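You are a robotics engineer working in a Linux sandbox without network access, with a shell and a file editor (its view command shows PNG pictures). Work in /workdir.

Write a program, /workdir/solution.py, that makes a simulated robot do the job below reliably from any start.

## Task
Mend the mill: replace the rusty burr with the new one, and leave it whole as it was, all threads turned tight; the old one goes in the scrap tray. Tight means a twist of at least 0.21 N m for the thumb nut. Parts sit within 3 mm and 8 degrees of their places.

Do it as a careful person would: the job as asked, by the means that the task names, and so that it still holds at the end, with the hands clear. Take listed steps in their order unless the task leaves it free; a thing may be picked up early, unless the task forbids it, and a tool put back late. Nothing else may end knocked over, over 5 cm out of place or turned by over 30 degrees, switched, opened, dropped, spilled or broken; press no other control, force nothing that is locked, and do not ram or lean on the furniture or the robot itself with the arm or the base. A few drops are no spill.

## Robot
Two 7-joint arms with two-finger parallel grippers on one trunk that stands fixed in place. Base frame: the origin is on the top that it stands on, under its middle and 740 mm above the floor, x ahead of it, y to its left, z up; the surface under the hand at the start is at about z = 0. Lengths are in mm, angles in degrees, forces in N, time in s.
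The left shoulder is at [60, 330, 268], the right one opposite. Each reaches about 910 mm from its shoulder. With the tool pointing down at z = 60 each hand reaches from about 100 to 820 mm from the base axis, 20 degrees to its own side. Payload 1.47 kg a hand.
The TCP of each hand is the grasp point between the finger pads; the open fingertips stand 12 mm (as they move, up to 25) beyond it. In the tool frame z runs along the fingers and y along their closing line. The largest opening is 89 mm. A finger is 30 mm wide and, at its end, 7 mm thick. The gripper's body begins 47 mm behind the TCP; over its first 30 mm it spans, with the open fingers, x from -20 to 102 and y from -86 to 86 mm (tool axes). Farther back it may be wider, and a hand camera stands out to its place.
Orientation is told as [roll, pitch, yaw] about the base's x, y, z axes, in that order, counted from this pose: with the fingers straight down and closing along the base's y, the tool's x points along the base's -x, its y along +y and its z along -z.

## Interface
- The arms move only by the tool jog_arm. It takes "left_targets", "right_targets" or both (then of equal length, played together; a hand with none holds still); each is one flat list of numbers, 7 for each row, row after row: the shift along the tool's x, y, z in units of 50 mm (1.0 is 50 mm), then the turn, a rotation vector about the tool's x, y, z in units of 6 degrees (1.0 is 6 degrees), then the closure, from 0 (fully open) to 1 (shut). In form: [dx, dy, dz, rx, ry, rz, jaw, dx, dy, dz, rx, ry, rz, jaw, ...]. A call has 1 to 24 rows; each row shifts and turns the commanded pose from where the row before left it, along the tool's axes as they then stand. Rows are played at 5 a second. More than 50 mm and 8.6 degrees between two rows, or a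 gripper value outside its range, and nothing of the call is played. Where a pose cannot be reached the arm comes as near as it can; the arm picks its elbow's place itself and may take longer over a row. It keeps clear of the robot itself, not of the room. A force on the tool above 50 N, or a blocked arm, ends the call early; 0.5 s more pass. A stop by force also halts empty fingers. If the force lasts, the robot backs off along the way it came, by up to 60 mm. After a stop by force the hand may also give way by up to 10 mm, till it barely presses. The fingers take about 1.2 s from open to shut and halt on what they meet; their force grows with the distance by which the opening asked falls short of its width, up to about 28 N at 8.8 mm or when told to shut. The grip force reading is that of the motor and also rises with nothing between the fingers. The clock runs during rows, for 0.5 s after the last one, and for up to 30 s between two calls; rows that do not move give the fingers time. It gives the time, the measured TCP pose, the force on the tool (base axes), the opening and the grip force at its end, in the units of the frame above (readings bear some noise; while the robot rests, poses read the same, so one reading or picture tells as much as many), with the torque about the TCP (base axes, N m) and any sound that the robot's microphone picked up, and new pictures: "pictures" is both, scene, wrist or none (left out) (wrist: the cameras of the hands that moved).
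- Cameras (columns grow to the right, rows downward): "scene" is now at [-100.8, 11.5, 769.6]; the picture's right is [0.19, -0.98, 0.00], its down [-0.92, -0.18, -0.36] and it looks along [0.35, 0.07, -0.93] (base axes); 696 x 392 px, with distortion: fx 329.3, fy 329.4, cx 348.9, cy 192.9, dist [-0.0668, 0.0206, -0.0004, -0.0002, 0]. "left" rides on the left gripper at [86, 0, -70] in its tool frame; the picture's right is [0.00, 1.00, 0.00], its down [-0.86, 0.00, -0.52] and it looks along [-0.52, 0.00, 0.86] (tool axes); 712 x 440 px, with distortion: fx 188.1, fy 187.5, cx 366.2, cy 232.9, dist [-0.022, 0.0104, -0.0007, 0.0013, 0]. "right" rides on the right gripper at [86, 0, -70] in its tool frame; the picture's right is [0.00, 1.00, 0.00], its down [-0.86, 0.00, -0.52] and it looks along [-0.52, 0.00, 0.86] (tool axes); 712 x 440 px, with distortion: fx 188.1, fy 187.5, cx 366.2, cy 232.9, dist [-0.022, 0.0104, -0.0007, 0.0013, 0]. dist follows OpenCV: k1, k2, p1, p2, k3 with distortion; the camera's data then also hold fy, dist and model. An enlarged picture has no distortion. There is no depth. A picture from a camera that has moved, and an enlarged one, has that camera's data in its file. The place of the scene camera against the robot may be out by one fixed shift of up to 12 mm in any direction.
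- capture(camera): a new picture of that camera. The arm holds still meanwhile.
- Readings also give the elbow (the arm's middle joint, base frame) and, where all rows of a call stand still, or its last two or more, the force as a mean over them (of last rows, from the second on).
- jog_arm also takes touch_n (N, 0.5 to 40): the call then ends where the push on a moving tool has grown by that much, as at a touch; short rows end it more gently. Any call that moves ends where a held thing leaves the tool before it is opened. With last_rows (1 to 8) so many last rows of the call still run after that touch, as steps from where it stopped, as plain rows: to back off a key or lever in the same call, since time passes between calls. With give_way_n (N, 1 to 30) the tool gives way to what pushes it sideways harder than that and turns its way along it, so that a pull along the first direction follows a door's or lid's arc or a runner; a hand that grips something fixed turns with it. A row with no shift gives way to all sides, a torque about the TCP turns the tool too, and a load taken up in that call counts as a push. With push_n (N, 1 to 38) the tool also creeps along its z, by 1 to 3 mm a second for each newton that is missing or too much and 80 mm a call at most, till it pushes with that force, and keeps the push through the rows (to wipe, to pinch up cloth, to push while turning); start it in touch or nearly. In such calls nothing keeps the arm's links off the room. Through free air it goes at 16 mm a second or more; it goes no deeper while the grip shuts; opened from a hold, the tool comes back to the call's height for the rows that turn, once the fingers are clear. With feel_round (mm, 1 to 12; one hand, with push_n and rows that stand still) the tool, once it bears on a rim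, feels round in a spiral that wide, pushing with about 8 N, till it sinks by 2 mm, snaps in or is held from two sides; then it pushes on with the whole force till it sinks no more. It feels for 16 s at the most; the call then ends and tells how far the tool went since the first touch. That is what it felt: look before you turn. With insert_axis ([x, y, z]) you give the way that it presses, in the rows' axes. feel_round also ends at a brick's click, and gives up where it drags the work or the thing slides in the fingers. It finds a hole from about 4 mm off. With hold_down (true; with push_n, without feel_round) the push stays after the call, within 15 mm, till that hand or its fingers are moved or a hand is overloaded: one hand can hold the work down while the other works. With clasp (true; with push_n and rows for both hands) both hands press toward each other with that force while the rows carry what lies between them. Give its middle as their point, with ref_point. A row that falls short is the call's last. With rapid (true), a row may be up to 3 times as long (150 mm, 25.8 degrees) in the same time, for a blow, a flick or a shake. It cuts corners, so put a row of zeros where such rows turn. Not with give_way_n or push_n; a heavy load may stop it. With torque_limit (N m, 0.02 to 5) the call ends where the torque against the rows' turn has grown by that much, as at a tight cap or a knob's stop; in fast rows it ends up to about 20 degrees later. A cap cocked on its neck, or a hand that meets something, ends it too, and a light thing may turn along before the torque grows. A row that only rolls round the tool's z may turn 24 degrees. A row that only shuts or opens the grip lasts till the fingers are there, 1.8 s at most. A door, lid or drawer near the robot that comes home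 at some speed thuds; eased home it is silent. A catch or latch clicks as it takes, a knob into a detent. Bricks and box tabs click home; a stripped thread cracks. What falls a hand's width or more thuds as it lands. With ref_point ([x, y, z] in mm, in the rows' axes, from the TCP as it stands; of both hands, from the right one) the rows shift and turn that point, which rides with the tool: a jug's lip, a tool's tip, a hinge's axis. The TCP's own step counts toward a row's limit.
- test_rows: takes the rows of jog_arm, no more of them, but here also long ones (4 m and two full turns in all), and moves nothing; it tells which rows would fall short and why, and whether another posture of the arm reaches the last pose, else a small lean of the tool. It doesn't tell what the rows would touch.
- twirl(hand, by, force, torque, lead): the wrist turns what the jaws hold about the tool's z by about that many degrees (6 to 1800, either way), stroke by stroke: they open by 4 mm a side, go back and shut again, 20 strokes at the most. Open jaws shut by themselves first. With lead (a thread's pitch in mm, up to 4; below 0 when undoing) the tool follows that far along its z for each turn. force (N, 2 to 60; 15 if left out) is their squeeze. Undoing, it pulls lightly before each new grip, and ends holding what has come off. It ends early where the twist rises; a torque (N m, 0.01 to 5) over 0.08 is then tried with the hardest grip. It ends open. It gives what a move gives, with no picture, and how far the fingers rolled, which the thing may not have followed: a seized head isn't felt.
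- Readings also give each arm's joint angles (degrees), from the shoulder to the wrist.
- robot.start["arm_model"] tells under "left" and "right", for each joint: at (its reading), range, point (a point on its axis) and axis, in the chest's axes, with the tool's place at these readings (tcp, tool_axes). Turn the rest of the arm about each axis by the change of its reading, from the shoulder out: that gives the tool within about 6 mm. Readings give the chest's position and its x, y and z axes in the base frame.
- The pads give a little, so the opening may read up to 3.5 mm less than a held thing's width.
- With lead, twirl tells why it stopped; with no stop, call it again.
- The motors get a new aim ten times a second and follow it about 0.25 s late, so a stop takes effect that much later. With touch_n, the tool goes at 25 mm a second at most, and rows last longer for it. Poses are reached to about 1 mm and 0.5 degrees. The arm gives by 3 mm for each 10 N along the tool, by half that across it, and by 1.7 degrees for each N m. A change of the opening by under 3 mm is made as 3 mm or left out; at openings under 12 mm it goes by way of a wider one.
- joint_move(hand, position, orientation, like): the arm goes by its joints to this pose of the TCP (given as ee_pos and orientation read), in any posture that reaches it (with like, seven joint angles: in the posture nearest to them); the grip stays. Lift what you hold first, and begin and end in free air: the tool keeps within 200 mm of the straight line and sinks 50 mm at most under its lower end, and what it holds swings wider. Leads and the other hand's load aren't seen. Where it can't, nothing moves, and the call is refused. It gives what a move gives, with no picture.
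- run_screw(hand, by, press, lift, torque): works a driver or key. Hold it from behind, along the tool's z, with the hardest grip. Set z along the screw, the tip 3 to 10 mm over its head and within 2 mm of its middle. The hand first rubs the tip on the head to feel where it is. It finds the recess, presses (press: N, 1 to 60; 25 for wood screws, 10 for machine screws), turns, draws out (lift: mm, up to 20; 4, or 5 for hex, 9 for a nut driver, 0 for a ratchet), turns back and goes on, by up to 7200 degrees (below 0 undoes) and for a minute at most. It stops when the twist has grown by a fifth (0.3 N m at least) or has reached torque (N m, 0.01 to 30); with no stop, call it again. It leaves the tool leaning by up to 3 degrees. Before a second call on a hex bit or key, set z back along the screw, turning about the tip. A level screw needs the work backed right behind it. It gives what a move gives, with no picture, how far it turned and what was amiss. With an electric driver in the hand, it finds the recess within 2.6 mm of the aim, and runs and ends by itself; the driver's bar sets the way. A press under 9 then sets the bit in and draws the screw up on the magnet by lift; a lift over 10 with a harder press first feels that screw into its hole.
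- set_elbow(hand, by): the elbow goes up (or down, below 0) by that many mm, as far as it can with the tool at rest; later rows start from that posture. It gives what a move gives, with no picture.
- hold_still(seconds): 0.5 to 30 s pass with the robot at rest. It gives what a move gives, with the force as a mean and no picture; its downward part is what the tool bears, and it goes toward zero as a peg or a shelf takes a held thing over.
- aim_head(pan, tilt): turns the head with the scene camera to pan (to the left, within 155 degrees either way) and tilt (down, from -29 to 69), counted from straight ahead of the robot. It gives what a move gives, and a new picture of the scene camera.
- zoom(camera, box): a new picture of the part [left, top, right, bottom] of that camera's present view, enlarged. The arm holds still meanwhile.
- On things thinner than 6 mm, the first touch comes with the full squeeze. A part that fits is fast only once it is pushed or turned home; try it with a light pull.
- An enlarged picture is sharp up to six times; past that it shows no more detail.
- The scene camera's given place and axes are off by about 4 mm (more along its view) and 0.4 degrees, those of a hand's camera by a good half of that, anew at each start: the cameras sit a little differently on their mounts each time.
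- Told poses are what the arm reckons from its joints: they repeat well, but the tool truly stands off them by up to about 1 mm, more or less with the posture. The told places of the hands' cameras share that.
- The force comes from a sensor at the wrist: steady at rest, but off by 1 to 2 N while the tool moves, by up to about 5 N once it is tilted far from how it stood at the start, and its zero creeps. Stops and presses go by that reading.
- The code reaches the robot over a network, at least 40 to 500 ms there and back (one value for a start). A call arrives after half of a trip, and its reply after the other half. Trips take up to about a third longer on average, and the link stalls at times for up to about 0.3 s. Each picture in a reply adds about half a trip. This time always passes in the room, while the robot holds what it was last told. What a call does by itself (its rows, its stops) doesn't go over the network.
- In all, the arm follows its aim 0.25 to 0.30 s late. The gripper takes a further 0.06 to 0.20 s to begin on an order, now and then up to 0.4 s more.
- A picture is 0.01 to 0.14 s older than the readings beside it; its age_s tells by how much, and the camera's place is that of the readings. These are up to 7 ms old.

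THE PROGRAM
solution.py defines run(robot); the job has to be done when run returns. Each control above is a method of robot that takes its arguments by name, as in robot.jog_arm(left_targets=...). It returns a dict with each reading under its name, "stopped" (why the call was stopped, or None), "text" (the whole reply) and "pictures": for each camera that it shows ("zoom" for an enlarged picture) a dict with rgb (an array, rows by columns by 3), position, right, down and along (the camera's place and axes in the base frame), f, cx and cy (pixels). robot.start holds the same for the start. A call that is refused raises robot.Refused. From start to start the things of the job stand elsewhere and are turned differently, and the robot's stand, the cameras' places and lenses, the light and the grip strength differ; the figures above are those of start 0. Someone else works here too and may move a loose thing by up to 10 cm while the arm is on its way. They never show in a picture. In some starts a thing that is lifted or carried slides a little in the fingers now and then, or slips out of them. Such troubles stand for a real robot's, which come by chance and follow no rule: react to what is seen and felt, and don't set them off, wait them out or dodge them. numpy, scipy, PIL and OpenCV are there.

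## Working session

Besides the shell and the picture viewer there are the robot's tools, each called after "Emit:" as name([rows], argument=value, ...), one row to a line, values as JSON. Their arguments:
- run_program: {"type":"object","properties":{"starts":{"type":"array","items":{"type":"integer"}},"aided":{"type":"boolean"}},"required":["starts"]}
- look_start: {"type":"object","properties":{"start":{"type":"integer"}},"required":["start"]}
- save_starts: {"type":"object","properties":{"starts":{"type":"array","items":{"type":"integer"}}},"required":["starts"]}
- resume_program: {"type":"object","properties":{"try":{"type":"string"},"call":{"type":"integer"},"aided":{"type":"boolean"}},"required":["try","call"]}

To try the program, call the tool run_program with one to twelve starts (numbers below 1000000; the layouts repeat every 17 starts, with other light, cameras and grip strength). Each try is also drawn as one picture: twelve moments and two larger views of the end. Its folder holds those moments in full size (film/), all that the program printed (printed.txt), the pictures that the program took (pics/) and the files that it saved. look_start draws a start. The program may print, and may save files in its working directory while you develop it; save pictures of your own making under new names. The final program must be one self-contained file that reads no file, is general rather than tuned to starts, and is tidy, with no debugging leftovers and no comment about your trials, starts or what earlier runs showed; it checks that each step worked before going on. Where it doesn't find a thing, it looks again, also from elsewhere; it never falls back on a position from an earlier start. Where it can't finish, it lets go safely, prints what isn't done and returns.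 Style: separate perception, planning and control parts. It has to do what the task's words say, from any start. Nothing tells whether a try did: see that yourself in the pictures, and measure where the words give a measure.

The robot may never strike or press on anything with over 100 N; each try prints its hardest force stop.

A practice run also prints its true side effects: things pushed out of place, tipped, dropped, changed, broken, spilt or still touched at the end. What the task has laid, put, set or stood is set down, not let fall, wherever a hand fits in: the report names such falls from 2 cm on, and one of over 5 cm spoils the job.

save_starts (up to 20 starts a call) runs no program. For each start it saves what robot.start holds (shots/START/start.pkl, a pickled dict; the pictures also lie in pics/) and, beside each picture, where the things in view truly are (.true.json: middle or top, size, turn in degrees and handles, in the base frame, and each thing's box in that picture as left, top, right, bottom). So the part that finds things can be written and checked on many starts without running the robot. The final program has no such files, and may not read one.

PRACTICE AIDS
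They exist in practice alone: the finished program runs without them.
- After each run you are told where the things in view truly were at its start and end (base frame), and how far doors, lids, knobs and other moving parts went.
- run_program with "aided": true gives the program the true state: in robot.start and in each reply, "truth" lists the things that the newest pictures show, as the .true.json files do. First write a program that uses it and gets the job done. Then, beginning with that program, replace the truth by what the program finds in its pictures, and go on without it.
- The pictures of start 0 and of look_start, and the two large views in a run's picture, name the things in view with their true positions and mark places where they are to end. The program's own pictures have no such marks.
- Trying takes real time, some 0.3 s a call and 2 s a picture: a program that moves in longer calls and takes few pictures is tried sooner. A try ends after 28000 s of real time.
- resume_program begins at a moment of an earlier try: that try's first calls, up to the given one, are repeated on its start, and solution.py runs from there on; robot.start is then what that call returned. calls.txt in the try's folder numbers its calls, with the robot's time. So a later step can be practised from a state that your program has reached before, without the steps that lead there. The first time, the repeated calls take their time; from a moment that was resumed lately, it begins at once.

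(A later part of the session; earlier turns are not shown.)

```bash
cd /workdir && cat src/d_planning.py
```

```text
# ----------------------------------------------------------------------------------------------------
# Planning. A stance is a pose of a hand: x, y and z of the TCP, and yaw. The fingers point straight
# down, unless a pitch follows.
# ----------------------------------------------------------------------------------------------------

FINGER_REACH = 25       # fingertips beyond the TCP, near a grip
FINGER_PLAY = 14        # the hand opens this much wider than a part
LOOSE_HEIGHT = 55       # higher than any loose part on the table
CARRYING_HEIGHT = 32    # of a load over the open table; it clears the tray's rim
OVER_MILL = 175         # the TCP's height where the fingertips clear the whole mill
HIGH = 390
TWIST_LIMIT = 150
CHART_DOUBT = 20        # an unknown thing may stand this much nearer than the pictures show
TILTS = (-12, 66)       # the hand's pitch as it takes a fallen part, and as it stands it up
CRANK_LEAD = 3.2        # the crank is seated this far anticlockwise, as the nut drags it back
ROBOT = [(0, 0, 50, 800), (48, 0, 28, 800), (60, 330, 60, 800), (60, -330, 60, 800)]    # trunk and arm mounts, as discs


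class Reach:
    """The geometry of one arm. In polar terms a stance is azimuth, radius and the twist of the wrist."""

    def __init__(self, model, chest):
        self.model, self.chest = model, np.asarray(chest, float)
        self.shoulder = (self.chest + model["point"][0])[:2]

    def tool_pose(self, joints):
        points = np.array([*self.model["point"], self.model["tcp"]], float)
        axes, frame = np.array(self.model["axis"], float), np.array(self.model["tool_axes"], float)
        for i, change in enumerate(np.radians(np.subtract(joints, self.model["at"]))):
            turn = Rotation.from_rotvec(axes[i] * change / np.linalg.norm(axes[i])).as_matrix().T
            points[i + 1:] = (points[i + 1:] - points[i]) @ turn + points[i]
            axes[i + 1:] = axes[i + 1:] @ turn
            frame = frame @ turn
        return self.chest + points[-1], frame.T

    def polar(self, stances):
        stances = np.asarray(stances, float)
        x, y = np.moveaxis(stances[..., :2] - self.shoulder, -1, 0)
        azimuth = np.degrees(np.arctan2(y, x))
        return np.stack([azimuth, np.hypot(x, y), wrap(stances[..., 3] - azimuth - 180)], -1)

    def stances(self, polar, z):
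        azimuth, radius, twist = np.moveaxis(np.asarray(polar, float), -1, 0)
        x, y = radius * unit(azimuth)
        return np.stack([x + self.shoulder[0], y + self.shoulder[1], z + 0 * x, azimuth + 180 + twist], -1)

    def solve(self, position, axes, guess, swivel):
        """The joint angles near a guess that give a pose of the tool, with the third joint at an angle."""
        def misses(others):
            reached, reached_axes = self.tool_pose(np.insert(others, 2, swivel))
            return np.hstack([reached - position, 100 * (reached_axes - axes).ravel()])

        return np.insert(least_squares(misses, np.delete(guess, 2)).x, 2, swivel)

    def posture(self, stance):
        """Joint angles for a stance, with the whole arm in one upright plane."""
        azimuth, _, twist = self.polar(stance)
        sense = np.sign(self.model["axis"][0][2])
        return self.solve(stance[:3], tool_axes(stance[3]), [sense * azimuth, 0, 0, 120, 0, 60, -sense * twist], 0)

    def high_stance(self, place):
        """A stance above everything on the table, as near to a place as the arm gets up there."""
        azimuth, radius, _ = self.polar([*place[:2], 0, 0])
        return self.stances([azimuth, np.clip(radius, 270, 430), 0], HIGH)

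    def margin(self, places, nearest=170, farthest=705):
        """How far places lie inside the ring that the hand reaches."""
        radius = np.linalg.norm(np.asarray(places)[..., :2] - self.shoulder, axis=-1)
        return np.minimum(radius - nearest, farthest - radius)


@dataclass(eq=False)
class Part:
    kind: Kind
    foot: np.ndarray
    yaw: float
    place: str                  # "mill" (on its seat), "spindle" (short of it), "table", "tray", "hand" or "lost"
    lie: Lie = None             # how it lies, if it has fallen over; foot and yaw are then the lie's
    fell: bool = False          # it may be upside down
    askew: bool = False         # it may sit badly in the fingers, and wants a new grip
    misses: list = field(default_factory=list)      # the hand's yaws in the tries that failed to take it
    mill_turn: float = 0.0      # the grip's turn with which it came off the mill
    grip_turn: float = 0.0      # the hand's yaw counted from the part's
    grip_width: float = 0.0
    grip_offset: np.ndarray = field(default_factory=lambda: np.zeros(3))    # the foot from the TCP, tool axes

    @property
    def loose(self):
        return self.place in ("table", "tray")

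    @property
    def shape(self):
        return self.lie or self.kind

    def update(self, sighting):
        self.foot, self.lie = sighting.foot, sighting.lie
        if self.shape.period:
            self.yaw += wrap(sighting.yaw - self.yaw, self.shape.period)

    def discs(self):
        return [(*(self.foot[:2] + x * unit(self.yaw)), radius, self.foot[2] + top) for x, radius, top in self.shape.discs]

    def penalty(self, stances):
        return 60 * sum(np.abs(wrap(np.array(stances)[:, 3] - yaw)) < 45 for yaw in self.misses)

    def hold(self, turn):
        """The stance and the width for gripping a fallen part, with the hand turned from it by a multiple of 90."""
        x, y, width = self.lie.holds[round(turn / 90) % 2]
        pitch = TILTS[0] * (self.lie.tipped and abs(turn) < 45)
        place = self.foot + turned(self.yaw) @ (x, y, FINGER_REACH + 2 + 0.15 * abs(pitch))
        return np.array([*place, self.yaw + turn, pitch]), width

    def grip_stance(self, yaw):
        return np.array([*self.foot[:2], self.foot[2] + self.kind.tips + FINGER_REACH, yaw])

    def held_stance(self, foot, yaw):
        """The stance in which the hand holds this part with its foot at a place."""
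        return np.array([*(foot - tool_axes(yaw) @ self.grip_offset), yaw])


def hand_discs(width, held=None):
    """Upright discs that cover the hand and its load: x and y in the frame of its yaw, radius, bottom from the TCP."""
    half = (width + FINGER_PLAY) / 2
    discs = [(0, 0, 48, 47), (-45, 0, 36, 47), (-78, 0, 32, 47)]
    for side in (-1, 1):
        discs += [(0, side * (half + 3), 17, -FINGER_REACH), (0, side * (half + 22), 20, 0), (0, side * 54, 32, 47)]
    if held:
        bottom = -held.grip_offset[2]
        discs += [(*(x * unit(-held.grip_turn)), radius, bottom - 0.2 * x) for x, radius, _ in held.shape.discs]
    return np.array(discs, float)


def leaning_discs(lie, side):
    """Discs that cover a hand that leans over with a fallen part, and the wrist behind it, which bends to one side."""
    x, y, _ = lie.holds[-1]
    return np.array([(0, 0, 45, -FINGER_REACH), (x, y, lie.radius - abs(y), -FINGER_REACH), (55, -52, 36, -10),
                     (55, 52, 36, -10), (110, 0, 50, -5), (200, 0, 50, 30), (225, 70 * side, 55, 30)])


def leaning_height(lie):
    """The TCP's height at which a leaning hand, or the fallen part in it, meets the table."""
    x, y, _ = lie.holds[0]
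    corners = (np.vstack(lie.solids) - (x, y, FINGER_REACH + 4)) @ turned(0, TILTS[1] - TILTS[0]).T
    return max(FINGER_REACH, -corners[:, 2].min())


def disc_places(stances, discs):
    """The x and y of each of the hand's discs in each stance."""
    cos, sin = unit(stances[..., 3:4])
    return stances[..., :1] + cos * discs[:, 0] - sin * discs[:, 1], stances[..., 1:2] + sin * discs[:, 0] + cos * discs[:, 1]


class Bench:
    """What is known of the table: the mill, the tray, the parts, and where something else stands."""

    def __init__(self):
        self.mill = self.tray = None
        self.parts = {}
        self.avoided = []
        self.open_space = self.inland = np.zeros(TABLE.shape)

    def build_mill(self):
        for kind in (OLD_BURR, BUSH, HOPPER, COLLAR, CRANK, NUT):
            self.parts[kind] = Part(kind, at_height(self.mill.foot, kind.seat), self.mill.yaw, "mill")

    def held(self):
        return next((part for part in self.parts.values() if part.place == "hand"), None)

    def seat_yaw(self, kind):
        return self.mill.yaw + CRANK_LEAD * (kind is CRANK)

    def in_tray(self, places, margin=0.0):
        local = (np.asarray(places)[..., :2] - self.tray.foot[:2]) @ turned(self.tray.yaw)[:2, :2]
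        return np.all(np.abs(local) < np.divide(TRAY_SIZE, 2) + margin, axis=-1)

    def locate(self, part, sighting):
        """Notes where a loose part has been seen, and tells whether it has."""
        if sighting:
            part.update(sighting)
            part.place = "tray" if self.in_tray(sighting.foot) else "table"
        return bool(sighting)

    def best_sighting(self, sightings, part):
        """The best of those sightings of a fallen part that are not where something else is known to be."""
        def possible(sighting):
            others = [] if sighting.lie.adrift else self.obstacles(apart_from=part) * (1, 1, 0.8, 1)
            return (TABLE.lookup(self.open_space, sighting.foot) > -CHART_DOUBT - 10
                    and all(distance(disc, sighting.foot) > disc[2] for disc in (*ROBOT, *others)))

        return better(*filter(possible, sightings))

    def look_alikes(self, part):
        """Discs that cover the robot and the other loose parts."""
        return ROBOT + [disc for other in self.parts.values() if other.loose and other is not part for disc in other.discs()]

    def obstacles(self, apart_from=None):
        """Upright discs that cover all known things: x, y, radius and top."""
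        discs = [(*self.mill.foot[:2], MILL_RADIUS, 50), (*self.mill.foot[:2], 8, STUD_TOP)]
        discs += [(x, y, 7, TRAY_HEIGHT) for x, y, _ in self.tray.place(TRAY_RIM)[0][::4]]
        for part in self.parts.values():
            if part is not apart_from and part.place not in ("hand", "lost"):
                discs += part.discs()
        return np.array([*discs, *self.avoided])

    def chart(self, views):
        """Takes all that is neither bare table nor a known thing as tall, and notes each cell's distance from it."""
        cells = TABLE.points(0)[..., :2]
        bare = np.any([bare_table(view) for view in views], axis=0) | self.in_tray(cells)
        for x, y, radius, _ in (*ROBOT, *self.obstacles()):
            bare |= np.linalg.norm(cells - (x, y), axis=-1) < radius + 22
        self.open_space = signed_distance(~ndimage.binary_opening(~bare, np.ones((7, 7)))) - CHART_DOUBT

    def clearance(self, stances, discs, apart_from=None):
        """The least gap between the hand's discs and anything that stands up to them, for each stance."""
        x, y = disc_places(stances, discs)
        gaps = TABLE.lookup(self.open_space, np.stack([x, y], -1)) - discs[:, 2]
        for ox, oy, radius, top in (*ROBOT, *self.obstacles(apart_from)):
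            gap = np.hypot(x - ox, y - oy) - radius - discs[:, 2]
            gaps = np.where(stances[..., 2:3] + discs[:, 3] < top + 6, np.minimum(gaps, gap), gaps)
        return gaps.min(-1)

    def lowest(self, stances, discs):
        """The least height of the TCP at which the hand's discs pass over the known things near them, for each stance."""
        x, y = disc_places(stances, discs)
        floors = np.full(x.shape, float(CARRYING_HEIGHT))
        for ox, oy, radius, top in self.obstacles():
            floors = np.where(np.hypot(x - ox, y - oy) < radius + discs[:, 2] + 14, np.maximum(floors, top + 10), floors)
        return (floors - discs[:, 3]).max(-1)

    def safe_height(self):
        """The TCP's height at which the fingertips pass over all known things."""
        return self.obstacles()[:, 3].max() + 12 + FINGER_REACH


def ease(bench, reach, stances, discs, apart_from=None):
    """Rates stances by the room round the hand and the twist of the wrist."""
    twist = np.abs(reach.polar(stances)[..., 2])
    room = np.minimum(bench.clearance(stances, discs, apart_from), 45)
    return np.where(twist < TWIST_LIMIT, room - 0.04 * twist - 0.5 * np.maximum(twist - 120, 0), -np.inf)


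def best_first(stances, scores, count=12):
    return [stances[i] for i in np.argsort(-scores)[:count] if np.isfinite(scores[i])]


def perch(bench, reach, place):
    """A high stance as near to a place as the hand gets without jutting over the table's edge, where a wall may stand."""
    wanted = reach.high_stance(place)
    azimuth, radius, _ = reach.polar(wanted)
    stances = reach.stances([(azimuth + turn, r, 0) for turn in range(-90, 91, 10) for r in (radius, 270)], HIGH)
    jut = np.maximum(60 - TABLE.lookup(bench.inland, stances[:, :2] - 90 * unit(stances[:, 3]).T), 0)
    return stances[np.argmin(np.linalg.norm(stances[:, :2] - wanted[:2], axis=1) + 20 * jut)]


def viewing_stances(bench, reach, place, twist, aside):
    """Ways to hold the hand over a place, so far aside that the camera is nearer to it, best first.

    They have room, lie within reach, and come near to a wanted twist.
    """
    twists = np.arange(-135, 136, 15)
    yaws = reach.polar([*place[:2], 0, 0])[0] + 180 + twists
    polar = reach.polar([(*(place[:2] + aside * unit(yaw)), 0, yaw) for yaw in yaws])
    polar[:, 1] = np.clip(polar[:, 1], 150, 665)
    stances = reach.stances(polar, bench.safe_height())
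    return best_first(stances, ease(bench, reach, stances, hand_discs(NUT.width)) - 0.1 * np.abs(twists - twist), len(twists))


def grip_stances(bench, reach, part):
    """Ways to take a part, best first. The way in which it came off the mill is sure to put it back."""
    turns = np.arange(0, 360, 180 if part.kind.period >= 180 else 30)
    stances = np.array([part.grip_stance(part.yaw + part.mill_turn + turn) for turn in turns])
    if part.loose:
        scores = ease(bench, reach, stances, hand_discs(part.kind.width), part)
        scores[0] += 25 * (part.kind is not NEW_BURR)
    else:
        scores = ease(bench, reach, stances + (0, 0, LOOSE_HEIGHT, 0), hand_discs(part.kind.width), part)
    return best_first(stances, scores - part.penalty(stances))


def holding_stances(bench, reach, part):
    """Ways to take a fallen part as it lies, best first. Only with the hand not turned from it can it be stood up."""
    stances, widths = zip(*(part.hold(turn) for turn in range(0, 360, 180 // len(part.lie.holds))))
    scores = np.array([ease(bench, reach, stance, hand_discs(width), part) for stance, width in zip(stances, widths)])
    scores[0] += 50 * (scores[0] > 0)
    return best_first(stances, scores - part.penalty(stances))


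def seating_stances(bench, reach, part):
    """Ways to hold a part on its seat in the mill, best first: as it came off, else turned so that it looks the same."""
    turns = part.grip_turn + np.arange(0, 360, part.kind.period or 30)
    seat = at_height(bench.mill.foot, part.kind.seat)
    stances = np.array([part.held_stance(seat, bench.seat_yaw(part.kind) + turn) for turn in turns])
    scores = ease(bench, reach, stances + (0, 0, 2 * LOOSE_HEIGHT, 0), hand_discs(part.kind.width))
    return best_first(stances, scores + 60 * (np.abs(wrap(turns - part.mill_turn)) < 15) * (part.kind is not NEW_BURR))


def free_spots(bench, reaches, twists):
    """Places on the table that are in easy reach of these arms, each with the yaws of these twists of the first arm."""
    spots = Grid((120, -600), (600, 600), 20).points(0).reshape(-1, 3)
    spots = spots[np.all([reach.margin(spots, 220, 620) > 0 for reach in reaches], axis=0) & ~bench.in_tray(spots)]
    azimuths = reaches[0].polar(np.hstack([spots, spots[:, :1]]))[:, 0]
    return [(spot, azimuth + 180 + twist) for spot, azimuth in zip(spots, azimuths) for twist in twists]


def parking_stances(bench, reach, part, start, taker):
    """Free spots on the table for a held part, best first. They lie near by, well within reach, and suit the next grip."""
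    stances = np.array([part.held_stance(*spot) for spot in free_spots(bench, (reach, taker), np.arange(-120, 121, 30))])
    discs = hand_discs(part.kind.width, part)
    next_grips = stances + (0, 0, 0, (0 if part.lie else part.mill_turn) - part.grip_turn)
    fit = (bench.clearance(stances, discs) > 12) & (ease(bench, taker, next_grips, hand_discs(part.kind.width)) > 5)
    twisting = np.abs(reach.polar(stances)[:, 2] - reach.polar(start)[2])
    way = np.mean([np.linalg.norm(stances[:, :2] - end[:2], axis=1) for end in (start, bench.mill.foot)], 0) + 0.7 * twisting
    brink = np.maximum(160 - TABLE.lookup(bench.inland, stances), 0) - np.minimum(taker.margin(stances, 280, 590), 0)
    return best_first(stances, np.where(fit, ease(bench, reach, stances, discs) - 0.08 * way - 0.3 * brink, -np.inf), 30)[::3]


def leaning_stances(bench, reach, part, start):
    """Places to stand a fallen part up, best first. The hand leans over sideways, which keeps the wrist off the table."""
    spots = free_spots(bench, (reach,), (-135, -115, -95, -75, 75, 95, 115, 135))
    stances = np.array([(*spot[:2], FINGER_REACH, yaw) for spot, yaw in spots])
    twists = reach.polar(stances)[:, 2]
    room = np.where(twists < 0, *(bench.clearance(stances, leaning_discs(part.lie, side)) for side in (1, -1)))
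    room = np.minimum(room, bench.clearance(stances, hand_discs(part.grip_width) - (20, 0, 0, 0)) + 10)
    room = np.minimum(room, reach.margin(stances[:, :2] + 225 * unit(stances[:, 3]).T, 240, 640))
    way = np.linalg.norm(stances[:, :2] - start[:2], axis=1) + np.abs(twists - reach.polar(start)[2])
    brink = np.maximum(160 - TABLE.lookup(bench.inland, stances), 0)
    return best_first(stances, np.where(room > -12, np.minimum(room, 40) - 0.02 * way - 0.1 * brink, -np.inf), 30)[::2]


def tray_stances(bench, reach, part):
    """Ways to stand a held part in the tray, best first."""
    axes = turned(bench.tray.yaw)
    spots = np.array([bench.tray.foot + axes @ (x, y, TRAY_FLOOR) for x in (-22, 0, 22) for y in (-8, 0, 8)])
    stances = np.array([part.held_stance(spot, yaw) for spot in spots for yaw in range(0, 360, 30)])
    scores = ease(bench, reach, stances, hand_discs(part.kind.width)) + 3 * np.minimum(reach.margin(stances), 10)
    return best_first(stances, scores - 0.5 * np.linalg.norm(stances[:, :2] - bench.tray.foot[:2], axis=1))


class Roadmap:
    """The cheapest ways from a stance through a polar lattice. Tight places make a stretch count for more.

    An empty hand travels over all known things. A loaded one keeps its load low and over the open table where it can.
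    """
    FIRST, STEP, SHAPE = np.array([-140, 150, -TWIST_LIMIT]), np.array([3.5, 20, 20]), (81, 29, 16)
    WEIGHTS = np.array([1, 1, 0, 3])

    def __init__(self, bench, reach, start, discs):
        self.bench, self.reach, self.start, self.discs = bench, reach, start, discs
        cells = np.argwhere(np.ones(self.SHAPE))
        self.polar, self.cells = self.FIRST + self.STEP * cells, cKDTree(cells)
        stances = self.stances(self.polar)
        rates = (1 + 0.04 * np.maximum(25 - bench.clearance(stances, discs), 0) ** 2
                 + (stances[:, 2] - stances[:, 2].min()) / 30 - np.minimum(reach.margin(stances, 250, 620), 0) / 30)
        if bench.held():
            rates += 2 * (bench.clearance(stances, np.array([(0, 0, 35, -HIGH)])) < 0)
        a, b = self.cells.query_pairs(1.8, output_type="ndarray").T
        costs = np.linalg.norm((stances[a] - stances[b]) * self.WEIGHTS, axis=1) * (rates[a] + rates[b])
        self.before = csgraph.dijkstra(coo_matrix((costs, (a, b)), (len(cells),) * 2), False, self.node(start), True)[1]

    def node(self, stance):
        return self.cells.query((self.reach.polar(stance) - self.FIRST) / self.STEP)[1]

    def stances(self, polar):
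        stances = self.reach.stances(polar, self.bench.safe_height())
        if self.bench.held():
            stances[:, 2] = self.bench.lowest(stances, self.discs)
        return stances

    def route(self, goal):
        """A path to a stance over a goal; None if it would be tighter anywhere than at its ends."""
        nodes = [self.node(goal)]
        while self.before[nodes[0]] >= 0:
            nodes.insert(0, self.before[nodes[0]])
        first, last = self.reach.polar([self.start, goal[:4]])
        corners = np.array([first, *self.polar[nodes[1:-1]], last])
        corners[1:-1] = ndimage.uniform_filter1d(corners, 3, axis=0)[1:-1]
        steps = np.linalg.norm(np.diff(self.reach.stances(corners, 0), axis=0) * self.WEIGHTS, axis=1)
        gone = np.cumsum([0, *steps])
        marks = np.linspace(0, gone[-1], min(int(gone[-1] / 26) + 2, 21))
        polar = np.transpose([np.interp(marks, gone, values) for values in corners.T])
        path = self.stances(polar)
        gaps = self.bench.clearance(path, self.discs)
        if gaps.min() < min(gaps[0], gaps[-1], 0) - 5:
            return None
        if self.bench.held():
            path[:, 2] = ndimage.maximum_filter1d(path[:, 2], 3)
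            return list(path)
        path[:, 2] = np.interp(polar[:, 1], (450, 620), (max(self.start[2], path[0, 2]), path[0, 2]))
        return [*path[1:], np.array([*goal[:2], self.bench.safe_height(), goal[3]])]


def fitness(bench, reach, other):
    """Rates an arm as the worker: it has to reach the mill, clear of the other's shoulder, and should reach the rest.

    Its elbow needs room, as a wall may stand at any of the table's edges but the one behind the robot.
    """
    elbow_room = TABLE.lookup(bench.inland, reach.shoulder + [(0, 0), (300, 0)]).max()
    at_mill = min(reach.margin(bench.mill.foot, 150, 665), distance(bench.mill.foot, other.shoulder) - 190)
    loose = [reach.margin(bench.parts[NEW_BURR].foot), reach.margin(bench.tray.foot) + 15]
    return 4 * min(at_mill, 0) + 0.2 * min(at_mill, 150) + np.clip(loose, -15, 30).sum() + min(elbow_room - 240, 0)
```

```bash
cd /workdir && cat src/e_control.py
```

```text
# ----------------------------------------------------------------------------------------------------
# Control
# ----------------------------------------------------------------------------------------------------

FULL_OPENING = 88.8
ROWS_PER_CALL = 24
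UPRIGHT = (-10, 0, 20, 0, 10, 0)    # joints 2 to 7


class Arm:
    """One arm with its gripper and camera. It keeps track of the commanded pose, to which the rows add."""

    def __init__(self, robot, side):
        self.robot, self.side = robot, side
        self.reach = Reach(robot.start["arm_model"][side], robot.start["chest position"])
        self.read(robot.start)
        self.aim, self.aim_axes = self.position, self.axes
        self.jaw = float(np.clip(1 - self.opening / FULL_OPENING, 0, 1))
        self.lens = Camera(robot.start["pictures"][side])
        self.lens_offset, self.lens_turn = (self.lens.eye - self.position) @ self.axes, self.lens.axes @ self.axes
        self.upright = False

    def read(self, reply):
        self.position = np.array(reply[f"{self.side}_ee_pos"], float)
        self.axes = turned(*reply[f"{self.side}_orientation"][::-1]) @ FINGERS_DOWN
        self.force = np.array(reply[f"{self.side}_force"], float)
        self.opening = reply[f"{self.side}_gripper_width"]
        self.joints = np.array(reply[f"{self.side}_joint angles"], float)

    @property
    def yaw(self):
        return wrap(bearing(self.aim_axes[:, 1]) - 90)

    @property
    def stance(self):
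        return np.array([*self.aim, self.yaw])

    def rows(self, stances, step, turn):
        """Rows that lead from the commanded pose through these stances."""
        rows, position, axes = [], self.aim, self.aim_axes
        for stance in stances if np.ndim(stances[0]) else [stances]:
            goal, goal_axes = np.array(stance[:3]), tool_axes(*stance[3:])
            shift, spin = goal - position, Rotation.from_matrix(axes.T @ goal_axes).as_rotvec()
            count = int(np.ceil(max(np.linalg.norm(shift) / step, np.degrees(np.linalg.norm(spin)) / turn, 0.5)))
            for k in range(count):
                local = (axes @ Rotation.from_rotvec(spin * k / count).as_matrix()).T @ shift
                rows.append([*(local / count / 50), *(np.degrees(spin) / count / 6), self.jaw])
            position, axes = goal, goal_axes
        return rows

    def targets(self, rows):
        return {f"{self.side}_targets": [float(value) for row in rows for value in row]}

    def play(self, rows, **guards):
        """Plays rows, and tells whether one of the guards ended them."""
        guards = {name: limit for name, limit in guards.items() if limit}
        for first in range(0, len(rows), ROWS_PER_CALL):
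            batch, before = rows[first:first + ROWS_PER_CALL], self.aim
            reply = self.robot.jog_arm(**self.targets(batch), **guards)
            self.read(reply)
            for row in batch:
                self.aim = self.aim + self.aim_axes @ row[:3] * 50
                self.aim_axes = self.aim_axes @ Rotation.from_rotvec(np.radians(row[3:6]) * 6).as_matrix()
            short = "out of reach" in reply["text"]
            if reply["stopped"] or short or "push_n" in guards:
                self.aim, self.aim_axes = self.position, self.axes
            elif np.linalg.norm(self.aim - before) > 15:
                self.aim = (self.aim + self.position) / 2
            if short:
                raise Setback(f"the {self.side} arm fell short of its aim")
            if reply["stopped"]:
                if "asked" in reply["stopped"] or ("feel_round" in guards and "left the tool" not in reply["stopped"]):
                    return True
                raise Setback(reply["stopped"])
        return False

    def move(self, stances, step=40, turn=8, **guards):
        return self.play(self.rows(stances, step, turn), **guards)

    def can_move(self, stances):
        rows = self.rows(stances, np.inf, 170)
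        return "fall short" not in self.robot.test_rows(**self.targets(rows))["text"]

    def to_height(self, z, step=30, **guards):
        return self.move([*self.aim[:2], z, self.yaw], step, **guards)

    def roll(self, angle, sink=0.0, turn=24, **guards):
        """Turns clockwise, as seen from above, about the fingers' axis."""
        count = int(np.ceil(abs(angle) / turn))
        return self.play([[0, 0, sink / count / 50, 0, 0, angle / count / 6, self.jaw]] * count, **guards) if count else False

    def set_opening(self, width):
        jaw = float(np.clip(1 - width / FULL_OPENING, 0, 1))
        if jaw != self.jaw:
            self.jaw = jaw
            self.play([[0, 0, 0, 0, 0, 0, jaw]] * 2)

    def rest(self, seconds=1.0):
        self.read(self.robot.hold_still(seconds=seconds))
        self.aim, self.aim_axes = self.position, self.axes

    def feel_in(self, force):
        """Feels round on a rim till what the hand holds sinks in, and pushes that home."""
        self.play([[0, 0, 0, 0, 0, 0, self.jaw]] * 12, push_n=force, feel_round=3)

    def look(self, point=None, radius=None):
        """The whole picture of the hand's camera, or an enlarged one of a ball round a point.

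        The camera's place is reckoned from the tool's, so that what it sees is true to the fingers.
        """
        self.read(self.robot.hold_still(seconds=0.5))
        lens = self.lens
        lens.eye, lens.axes = self.position + self.axes @ self.lens_offset, self.lens_turn @ self.axes.T
        if point is None:
            view = View(self.robot.capture(camera=self.side)["pictures"][self.side])
        else:
            view = View(self.robot.zoom(camera=self.side, box=lens.box_round(point, radius))["pictures"]["zoom"])
        view.eye, view.axes = lens.eye, lens.axes
        return view

    def move_joints(self, position, axes, joints):
        """Goes by the joints to a pose, in a posture near to the one given. Tells whether the robot took the order."""
        orientation = Rotation.from_matrix(axes @ FINGERS_DOWN).as_euler("xyz", degrees=True)
        try:
            reply = self.robot.joint_move(hand=self.side, position=position.tolist(), orientation=orientation.tolist(),
                                          like=joints.tolist())
        except self.robot.Refused:
            return False
        self.read(reply)
        self.aim, self.aim_axes = self.position, self.axes
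        if reply["stopped"]:
            raise Setback(reply["stopped"])
        return True

    def swing(self, joints, splits=3):
        """Goes to a posture; where the way is refused, in two halves."""
        if not self.move_joints(*self.reach.tool_pose(joints), joints):
            if not splits:
                raise Setback(f"the {self.side} arm cannot swing to its place")
            self.swing((self.joints + joints) / 2, splits - 1)
            self.swing(joints, splits - 1)

    def straighten(self, leeway=8):
        """Brings the elbow, which drifts sideways as the hand travels, back into the arm's plane. The tool stays put."""
        position, axes, drift = self.aim, self.aim_axes, self.joints[2]
        if abs(drift) > leeway:
            for swivel in np.linspace(drift, 0, int(abs(drift) / 25 + 0.7) + 1)[1:]:
                if not self.move_joints(position, axes, self.reach.solve(position, axes, self.joints, swivel)):
                    break

    def rise(self):
        """Straight up till the fingers clear the mill; where that is barred, by the joints."""
        if self.aim[2] < OVER_MILL:
            if self.can_move([[*self.aim[:2], OVER_MILL, self.yaw]]):
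                self.to_height(OVER_MILL)
            else:
                self.swing(self.reach.posture(self.reach.high_stance(self.aim)))

    def withdraw(self):
        """Up and away from everything on the table."""
        if not self.upright:
            self.rise()
            high = self.reach.high_stance(self.aim)
            high[2:] = max(high[2], self.aim[2]), self.yaw
            if self.can_move([high]):
                self.move(high)

    def stand_upright(self, facing=None):
        """Out of the way of the head camera and the other arm. The shoulder leaves most room where it faces."""
        if self.upright and (facing is None or distance(facing, self.reach.shoulder) > 330):
            return
        self.withdraw()
        joints = np.array([self.reach.posture(self.reach.high_stance(self.aim if facing is None else facing))[0], *UPRIGHT])
        if np.abs(joints - self.joints).max() > 12:
            self.swing(joints)
        self.upright = True

    def go_high(self, stance):
        """From anywhere to a high stance, with the arm in its natural posture."""
        self.withdraw()
        self.swing(self.reach.posture(stance))
        self.upright = False
```

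```bash
cd /workdir && sed -n 1,330p src/f_job.py
```

```text
# ----------------------------------------------------------------------------------------------------
# The job
# ----------------------------------------------------------------------------------------------------

ATTEMPTS = 12
TILES = [(x, y, 20) for x in (270, 480) for y in (230, -230)] + [(270, 0, 20), (250, 480, 20), (250, -480, 20)]
NUT_FREE = NUT.seat + THREAD_TURNS * THREAD_PITCH      # height of the nut's foot where its thread takes
NUT_OPENING = 38
TIGHT = 0.3             # well over the twist that is asked for
HARDEST_TWIST = 0.5


class Repair:
    def __init__(self, robot):
        self.robot = robot
        self.arms = [Arm(robot, side) for side in HANDS]
        self.arm = self.worker = self.arms[0]       # the arm in use, and the one that works on the mill
        self.balks = Counter()                      # how often an arm has found no way to a thing
        self.bench = Bench()
        self.views = [View(picture) for picture in robot.start["pictures"].values()]    # of the whole table
        self.stroke = None                          # the yaws between which the worker can turn over the nut
        self.steps = [("find the mill, the tray and the new burr", self.survey), ("measure the mill", self.measure_mill),
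                      *self.moves((NUT, CRANK, COLLAR, HOPPER, BUSH), "table"), *self.moves((OLD_BURR,), "tray"),
                      *self.moves((NEW_BURR, BUSH, HOPPER, COLLAR, CRANK), "mill"),
                      ("screw the thumb nut tight", self.fasten), ("check the tray", self.check_tray)]

    def moves(self, kinds, place):
        words = {"table": "lay the {} aside", "tray": "put the {} in the tray", "mill": "put on the {}"}[place]
        return [(words.format(kind.name), partial(self.bring, kind, place)) for kind in kinds]

    # Looking --------------------------------------------------------------------------------------

    def overviews(self):
        """Ever more enlarged pictures of the table: from the head, then from each hand at several places."""
        for arm in self.arms:
            arm.stand_upright()
        whole = View(self.robot.aim_head(pan=0, tilt=69)["pictures"]["scene"])
        self.bench.inland = inland(whole)
        yield whole
        for tile in TILES:
            yield View(self.robot.zoom(camera="scene", box=whole.box_round(tile, 185))["pictures"]["zoom"])
        for arm in self.arms:
            for tile in TILES:
                if TABLE.lookup(self.bench.inland, tile) > 0 and distance(perch(self.bench, arm.reach, tile), tile) < 130:
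                    self.go_high(arm, tile)
                    yield arm.look(tile, 185)

    def survey(self):
        """Finds the mill, the tray and the new burr, and charts the table."""
        bench, burr = self.bench, None
        bench.mill = bench.tray = None
        for count, view in enumerate(self.overviews(), 1):
            self.views.append(view)
            if view.dist is None:
                bench.mill = better(bench.mill, find_mill(view, *view.extent()))
                bench.tray = better(bench.tray, find_tray(view, *view.extent()))
                burr = better(burr, find_part(view, NEW_BURR, *view.extent()))
            if count >= 3 and bench.mill and bench.tray and burr:
                note("survey", count, bench.mill.foot, bench.tray.foot, burr.foot)
                bench.parts[NEW_BURR] = Part(NEW_BURR, burr.foot, 0.0, "table")
                bench.avoided = [(*bench.mill.foot[:2], 105, 142)]
                return bench.chart(self.views)
        raise Setback("not all things are to be seen")

    def measure_mill(self):
        """Chooses the worker, and measures the spindle's place, the crank's heading and the camera's place on the hand."""
        bench = self.bench
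        arm = self.worker = max(self.arms, key=lambda arm: fitness(bench, arm.reach, self.other(arm).reach)
                                - 300 * self.balks[arm.side, NUT])
        self.go_high(arm, bench.mill.foot)
        self.views.append(arm.look())
        bench.chart(self.views)
        self.go_over_mill()
        mill = find_mill(arm.look(at_height(bench.mill.foot, 100), 120), bench.mill.foot, 50)
        if not mill:
            self.survey()
            raise Setback("the mill is not where it was seen")
        bench.mill = mill
        self.go_over_mill()
        self.stroke = self.free_stroke()
        views = self.sight_spindle(100, 0, lambda view: find_mill(view, mill.foot, 12))
        heading = crank_heading(views, mill.foot)
        if heading is None:
            raise Setback("the crank is not to be seen")
        mill.yaw, bench.avoided = heading, []
        bench.build_mill()
        bench.chart(self.views)
        self.reach_for(arm, bench.parts[NUT])
        self.sight_spindle(45, NUT.seat, lambda view: find_part(view, NUT, at_height(mill.foot, NUT.seat), 6))
        bench.build_mill()

    def sight_spindle(self, radius, height, find):
        """Looks from all over the stroke at a thing on the spindle, and corrects the spindle's and the camera's place."""
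        arm, mill, looks = self.worker, self.bench.mill, []
        for yaw in np.linspace(*self.stroke, 5):
            self.turn_to(yaw)
            view = arm.look(at_height(mill.foot, 112), radius)
            found = find(view)
            if found:
                looks.append((view, found.foot - (0, 0, height), arm.axes))
        if len(looks) < 3:
            raise Setback("the mill is not seen from enough sides")
        views, places, frames = zip(*looks)
        axis, shift, miss = calibrate(places, frames)
        note("mill", arm.side, axis, shift, miss, len(looks), self.stroke)
        if miss > 0.8:
            raise Setback("the looks at the mill do not agree")
        mill.foot, arm.lens_offset = axis, arm.lens_offset + shift
        for view, axes in zip(views, frames):
            view.eye = view.eye + axes @ shift
        return views

    def find_loose(self, view, part, centre, span, fallen):
        """Finds a part on the table or on the tray's floor. It has to stand upright, unless it may have fallen."""
        bench = self.bench
        found = find_part(view, part.kind, at_height(centre, 0), span)
        if found and bench.in_tray(found.foot):
            found = find_part(view, part.kind, at_height(found.foot, TRAY_FLOOR), 12) or found
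        if found and distance(found.foot, bench.mill.foot) < 45:
            found = None
        if fallen and not found:
            sightings = find_fallen(view.without(bench.look_alikes(part)), part.kind, at_height(centre, 0), span)
            found = bench.best_sighting(sightings, part)
        note("spot", part.kind.name, found and (found.foot, found.foot - part.foot, found.yaw, found.support, found.lie and LIES[part.kind].index(found.lie)))
        return found

    def spot(self, view, part, span, fallen=False):
        """Looks in a picture for a loose part within a span of its last place, and notes where it is."""
        return self.bench.locate(part, self.find_loose(view, part, part.foot, span, fallen))

    def look_at_spindle(self, kind, yaw):
        axis = self.bench.mill.foot
        view = self.arm.look(at_height(axis, (kind.seat + STUD_TOP) / 2), 90 if kind in (HOPPER, CRANK) else 55)
        found = find_on_spindle(view, kind, axis, yaw, np.arange(kind.seat, STUD_TOP, 3))
        note("on spindle", kind.name, found and (found.foot[2], found.yaw, found.pitch, found.support))
        return found

    def search(self, part):
        """Looks for a part that is not where it was: round that place from several sides, then all over the table.

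        One that lies in no known way, or cannot be taken as it seems to lie, is gripped anyhow, to be laid elsewhere.
        """
        bench, kind, views = self.bench, part.kind, []
        over_mill, span = distance(part.foot, bench.mill.foot) < 52, 140 + 0.5 * part.foot[2] * (not part.misses)
        arm = self.worker if over_mill else self.arm_for(part.foot, kind)
        for twist in (0, 90, -90):
            self.go_over(arm, bench.mill.foot if over_mill else part.foot, kind, twist, aside=0 if over_mill else 45)
            if over_mill and len(part.misses) < 3 and bench.locate(part, self.look_at_spindle(kind, part.yaw)):
                part.place = "spindle"
                return
            view = arm.look(at_height(part.foot, 20), span + 10)
            if len(part.misses) < 2 and self.spot(view, part, span, fallen=True):
                return
            views.append(view.without(bench.look_alikes(part)))
        if len(part.misses) < 6 and bench.locate(part, bench.best_sighting(find_adrift(views, kind, part.foot, span - 30), part)):
            note("adrift", kind.name, part.foot)
            return self.take_fallen(part)
        part.misses, found = [], None
        for count, view in enumerate(self.overviews()):
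            if view.dist is None:
                found = better(found, self.find_loose(view, part, *view.extent(), fallen=True))
            if count >= len(TILES) and bench.locate(part, found):
                return
        if over_mill and bench.parts[HOPPER].place == "mill":
            self.plan_emptying(part)
        raise Setback(f"the {kind.name} is nowhere to be had")

    def plan_emptying(self, part):
        """A part may lie deep in the hopper. That has to come off first, and go back on if the new burr is in."""
        in_the_way = [kind for kind in (CRANK, COLLAR, HOPPER) if self.bench.parts[kind].place == "mill"]
        back_on = in_the_way[::-1] if self.bench.parts[NEW_BURR].place == "mill" else []
        self.steps[:0] = self.moves([*in_the_way, part.kind], "table") + self.moves(back_on, "mill")

    def look_between_fingers(self, part):
        kind = part.kind
        view = self.arm.look(part.foot + (0, 0, kind.top / 2), 75 if kind in (HOPPER, CRANK) else 40)
        found = find_part(view, kind, at_height(self.arm.position, part.foot[2]), 3, part.yaw)
        note("between", kind.name, found and (self.arm.axes.T @ (found.foot - part.foot), found.yaw - part.yaw, found.support))
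        if found:
            if part.fell and kind in (COLLAR, BUSH) and shows_mouth(view, kind, found):
                found.lie = OVERTURNED[kind]
            part.update(found)
        return bool(found)

    def look_at_tray(self):
        """Finds the tray anew, if need be from higher up or from afar, and tells whether it is still where it was."""
        arm, bench = self.arm, self.bench
        before = bench.tray.foot
        for _ in range(2):
            tray = find_tray(arm.look(before, 170), before, 130)
            note("tray", tray and (tray.foot, tray.support))
            if tray:
                bench.tray = tray
                return distance(tray.foot, before) < 10
            arm.to_height(min(arm.aim[2] + 70, 240))
        self.clear_away()
        bench.tray = next(filter(None, (find_tray(view, *view.extent()) for view in self.overviews())), bench.tray)
        raise Setback("the tray is not where it was")

    # Moving about ---------------------------------------------------------------------------------

    def other(self, arm):
        return self.arms[1 - self.arms.index(arm)]

    def use(self, arm, place):
        self.other(arm).stand_upright(facing=place)
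        self.arm = arm

    def arm_for(self, place, kind):
        """The worker, unless the other arm gets to a place better."""
        return max(self.arms, key=lambda arm: min(arm.reach.margin(place), 0) + 5 * (arm is self.worker)
                   - 50 * self.balks[arm.side, kind])

    def go_high(self, arm, place):
        self.use(arm, place)
        arm.go_high(perch(self.bench, arm.reach, place))

    def get_ready(self, arm, place, kind):
        """Takes an empty hand up into free air, and opens it for a part."""
        if arm.upright:
            self.go_high(arm, place)
        if arm.aim[2] < self.bench.safe_height() - 3:
            arm.to_height(self.bench.safe_height())
        arm.straighten()
        arm.set_opening(kind.width + FINGER_PLAY)

    def travel(self, arm, goals, kind):
        """Takes the hand over the first of these stances to which it finds a way, and returns that."""
        held, roadmap = self.bench.held(), None
        for goal in goals:
            self.use(arm, goal)
            if not held:
                self.get_ready(arm, goal, kind)
            roadmap = roadmap or Roadmap(self.bench, arm.reach, arm.stance, hand_discs(kind.width, held))
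            path = roadmap.route(goal)
            if not path: note("no route", goal)
            if path and arm.can_move([*path, goal]):
                if held:
                    self.draw_off(held)
                arm.move(path, step=32 if held else 40)
                note("way", kind.name, bool(held), len(path), self.bench.clearance(np.array(path), roadmap.discs).min(), arm.joints.round())
                arm.straighten(leeway=35 if held else 8)
                return goal
        self.balks[arm.side, kind] += 1
        raise Setback(f"the {arm.side} hand finds no way to its place for the {kind.name}")

    def go_over(self, arm, place, kind, twist=0, aside=45):
        self.travel(arm, viewing_stances(self.bench, arm.reach, place, twist, aside), kind)

    def go_over_mill(self):
        self.go_over(self.worker, self.bench.mill.foot, NUT, aside=0)

    def turn_to(self, yaw):
        """Rolls the working hand to a yaw within its stroke."""
        middle = np.mean(self.stroke)
        self.worker.roll(wrap(self.worker.yaw - middle) - wrap(yaw - middle))

    def free_stroke(self):
        """The least and greatest yaw to which the hand can roll from here, both at this height and down at the nut."""
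        arm = self.worker
        twist, ends = arm.reach.polar(arm.stance)[2], []
        for sense in (-1, 1):
            for turn in np.arange(125 - sense * twist, -1, -20):
                sweep = np.array([arm.stance + (0, 0, 0, sense * t) for t in np.linspace(0, turn, 9)])
                low = sweep[::-1] + (0, 0, NUT.seat + NUT.tips + FINGER_REACH - arm.aim[2], 0)
                if self.bench.clearance(sweep, hand_discs(NUT.width)[:3]).min() > -10 and arm.can_move([*sweep, *low]):
                    break
            ends.append(arm.yaw + sense * max(turn, 0))
        if ends[1] - ends[0] < 60:
            self.balks[arm.side, NUT] += 1
            raise Setback(f"the {arm.side} hand has no room to turn over the mill")
        return ends[0], ends[0] + (ends[1] - ends[0]) // 30 * 30

    # Handling -------------------------------------------------------------------------------------

    def bring(self, kind, place):
        """Takes a part from wherever it is to the table, the tray or its seat in the mill."""
        part = self.bench.parts[kind]
        for _ in range(20):
            if part.place == "lost":
                self.search(part)
            elif part.lie:
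                self.stand_up(part)
            elif part.place == place:
                return
            elif part.place == "mill" and kind is NUT:
                self.unscrew(part)
            elif part.place != "hand":
                self.pick_up(part)
            elif place == "mill" and self.arm is self.worker and not part.askew:
                self.seat(part)
            elif place == "tray" and self.arm is self.arm_for(self.bench.tray.foot, kind):
                self.scrap(part)
            else:
                self.park(part, self.arm_for(self.bench.tray.foot, kind) if place == "tray" else self.worker)
        raise Setback(f"the {kind.name} does not get to its place")

    def miss(self, part, what):
        """Gives up a try at taking a part. If it may not be where it was thought, it is to be looked for again."""
        part.misses.append(self.arm.yaw)
        if part.place == "spindle" or (part.loose and len(part.misses) > 1):
            part.place = "lost"
        raise Setback(f"{what} the {part.kind.name}")

    def grip(self, part, width=None):
        self.arm.set_opening(0)
        part.grip_width = width or part.kind.width
        if part.lie and part.lie.adrift:
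            part.grip_width = max(self.arm.opening, BUSH.top)
        if abs(self.arm.opening - part.grip_width) > 2 + bool(part.lie):
            self.miss(part, "the fingers did not meet")

    def reach_for(self, arm, part):
        """Brings the open fingers round a part. A loose one is looked for again from above."""
        kind, bench = part.kind, self.bench
        stance = self.travel(arm, grip_stances(bench, arm.reach, part), kind)
        for _ in range(3 * part.loose):
            expected = part.foot
            if not self.spot(arm.look(part.foot + (0, 0, 20), 140), part, 125):
                part.place = "lost"
                self.miss(part, "the camera does not show")
            stance = self.travel(arm, grip_stances(bench, arm.reach, part), kind)
            if distance(expected, part.foot) < 30:
                break
        clear = max(LOOSE_HEIGHT + FINGER_REACH, stance[2] + 20) if part.loose else STUD_TOP + 8 + FINGER_REACH
        if arm.move([*stance[:2], clear, stance[3]], touch_n=12 * part.loose) or arm.move(stance, step=5, touch_n=4):
            if kind is not HOPPER or arm.position[2] > stance[2] + 5:     # something in the bowl may stop them a little high
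                self.miss(part, "the fingers touched something over")

    def pick_up(self, part):
```

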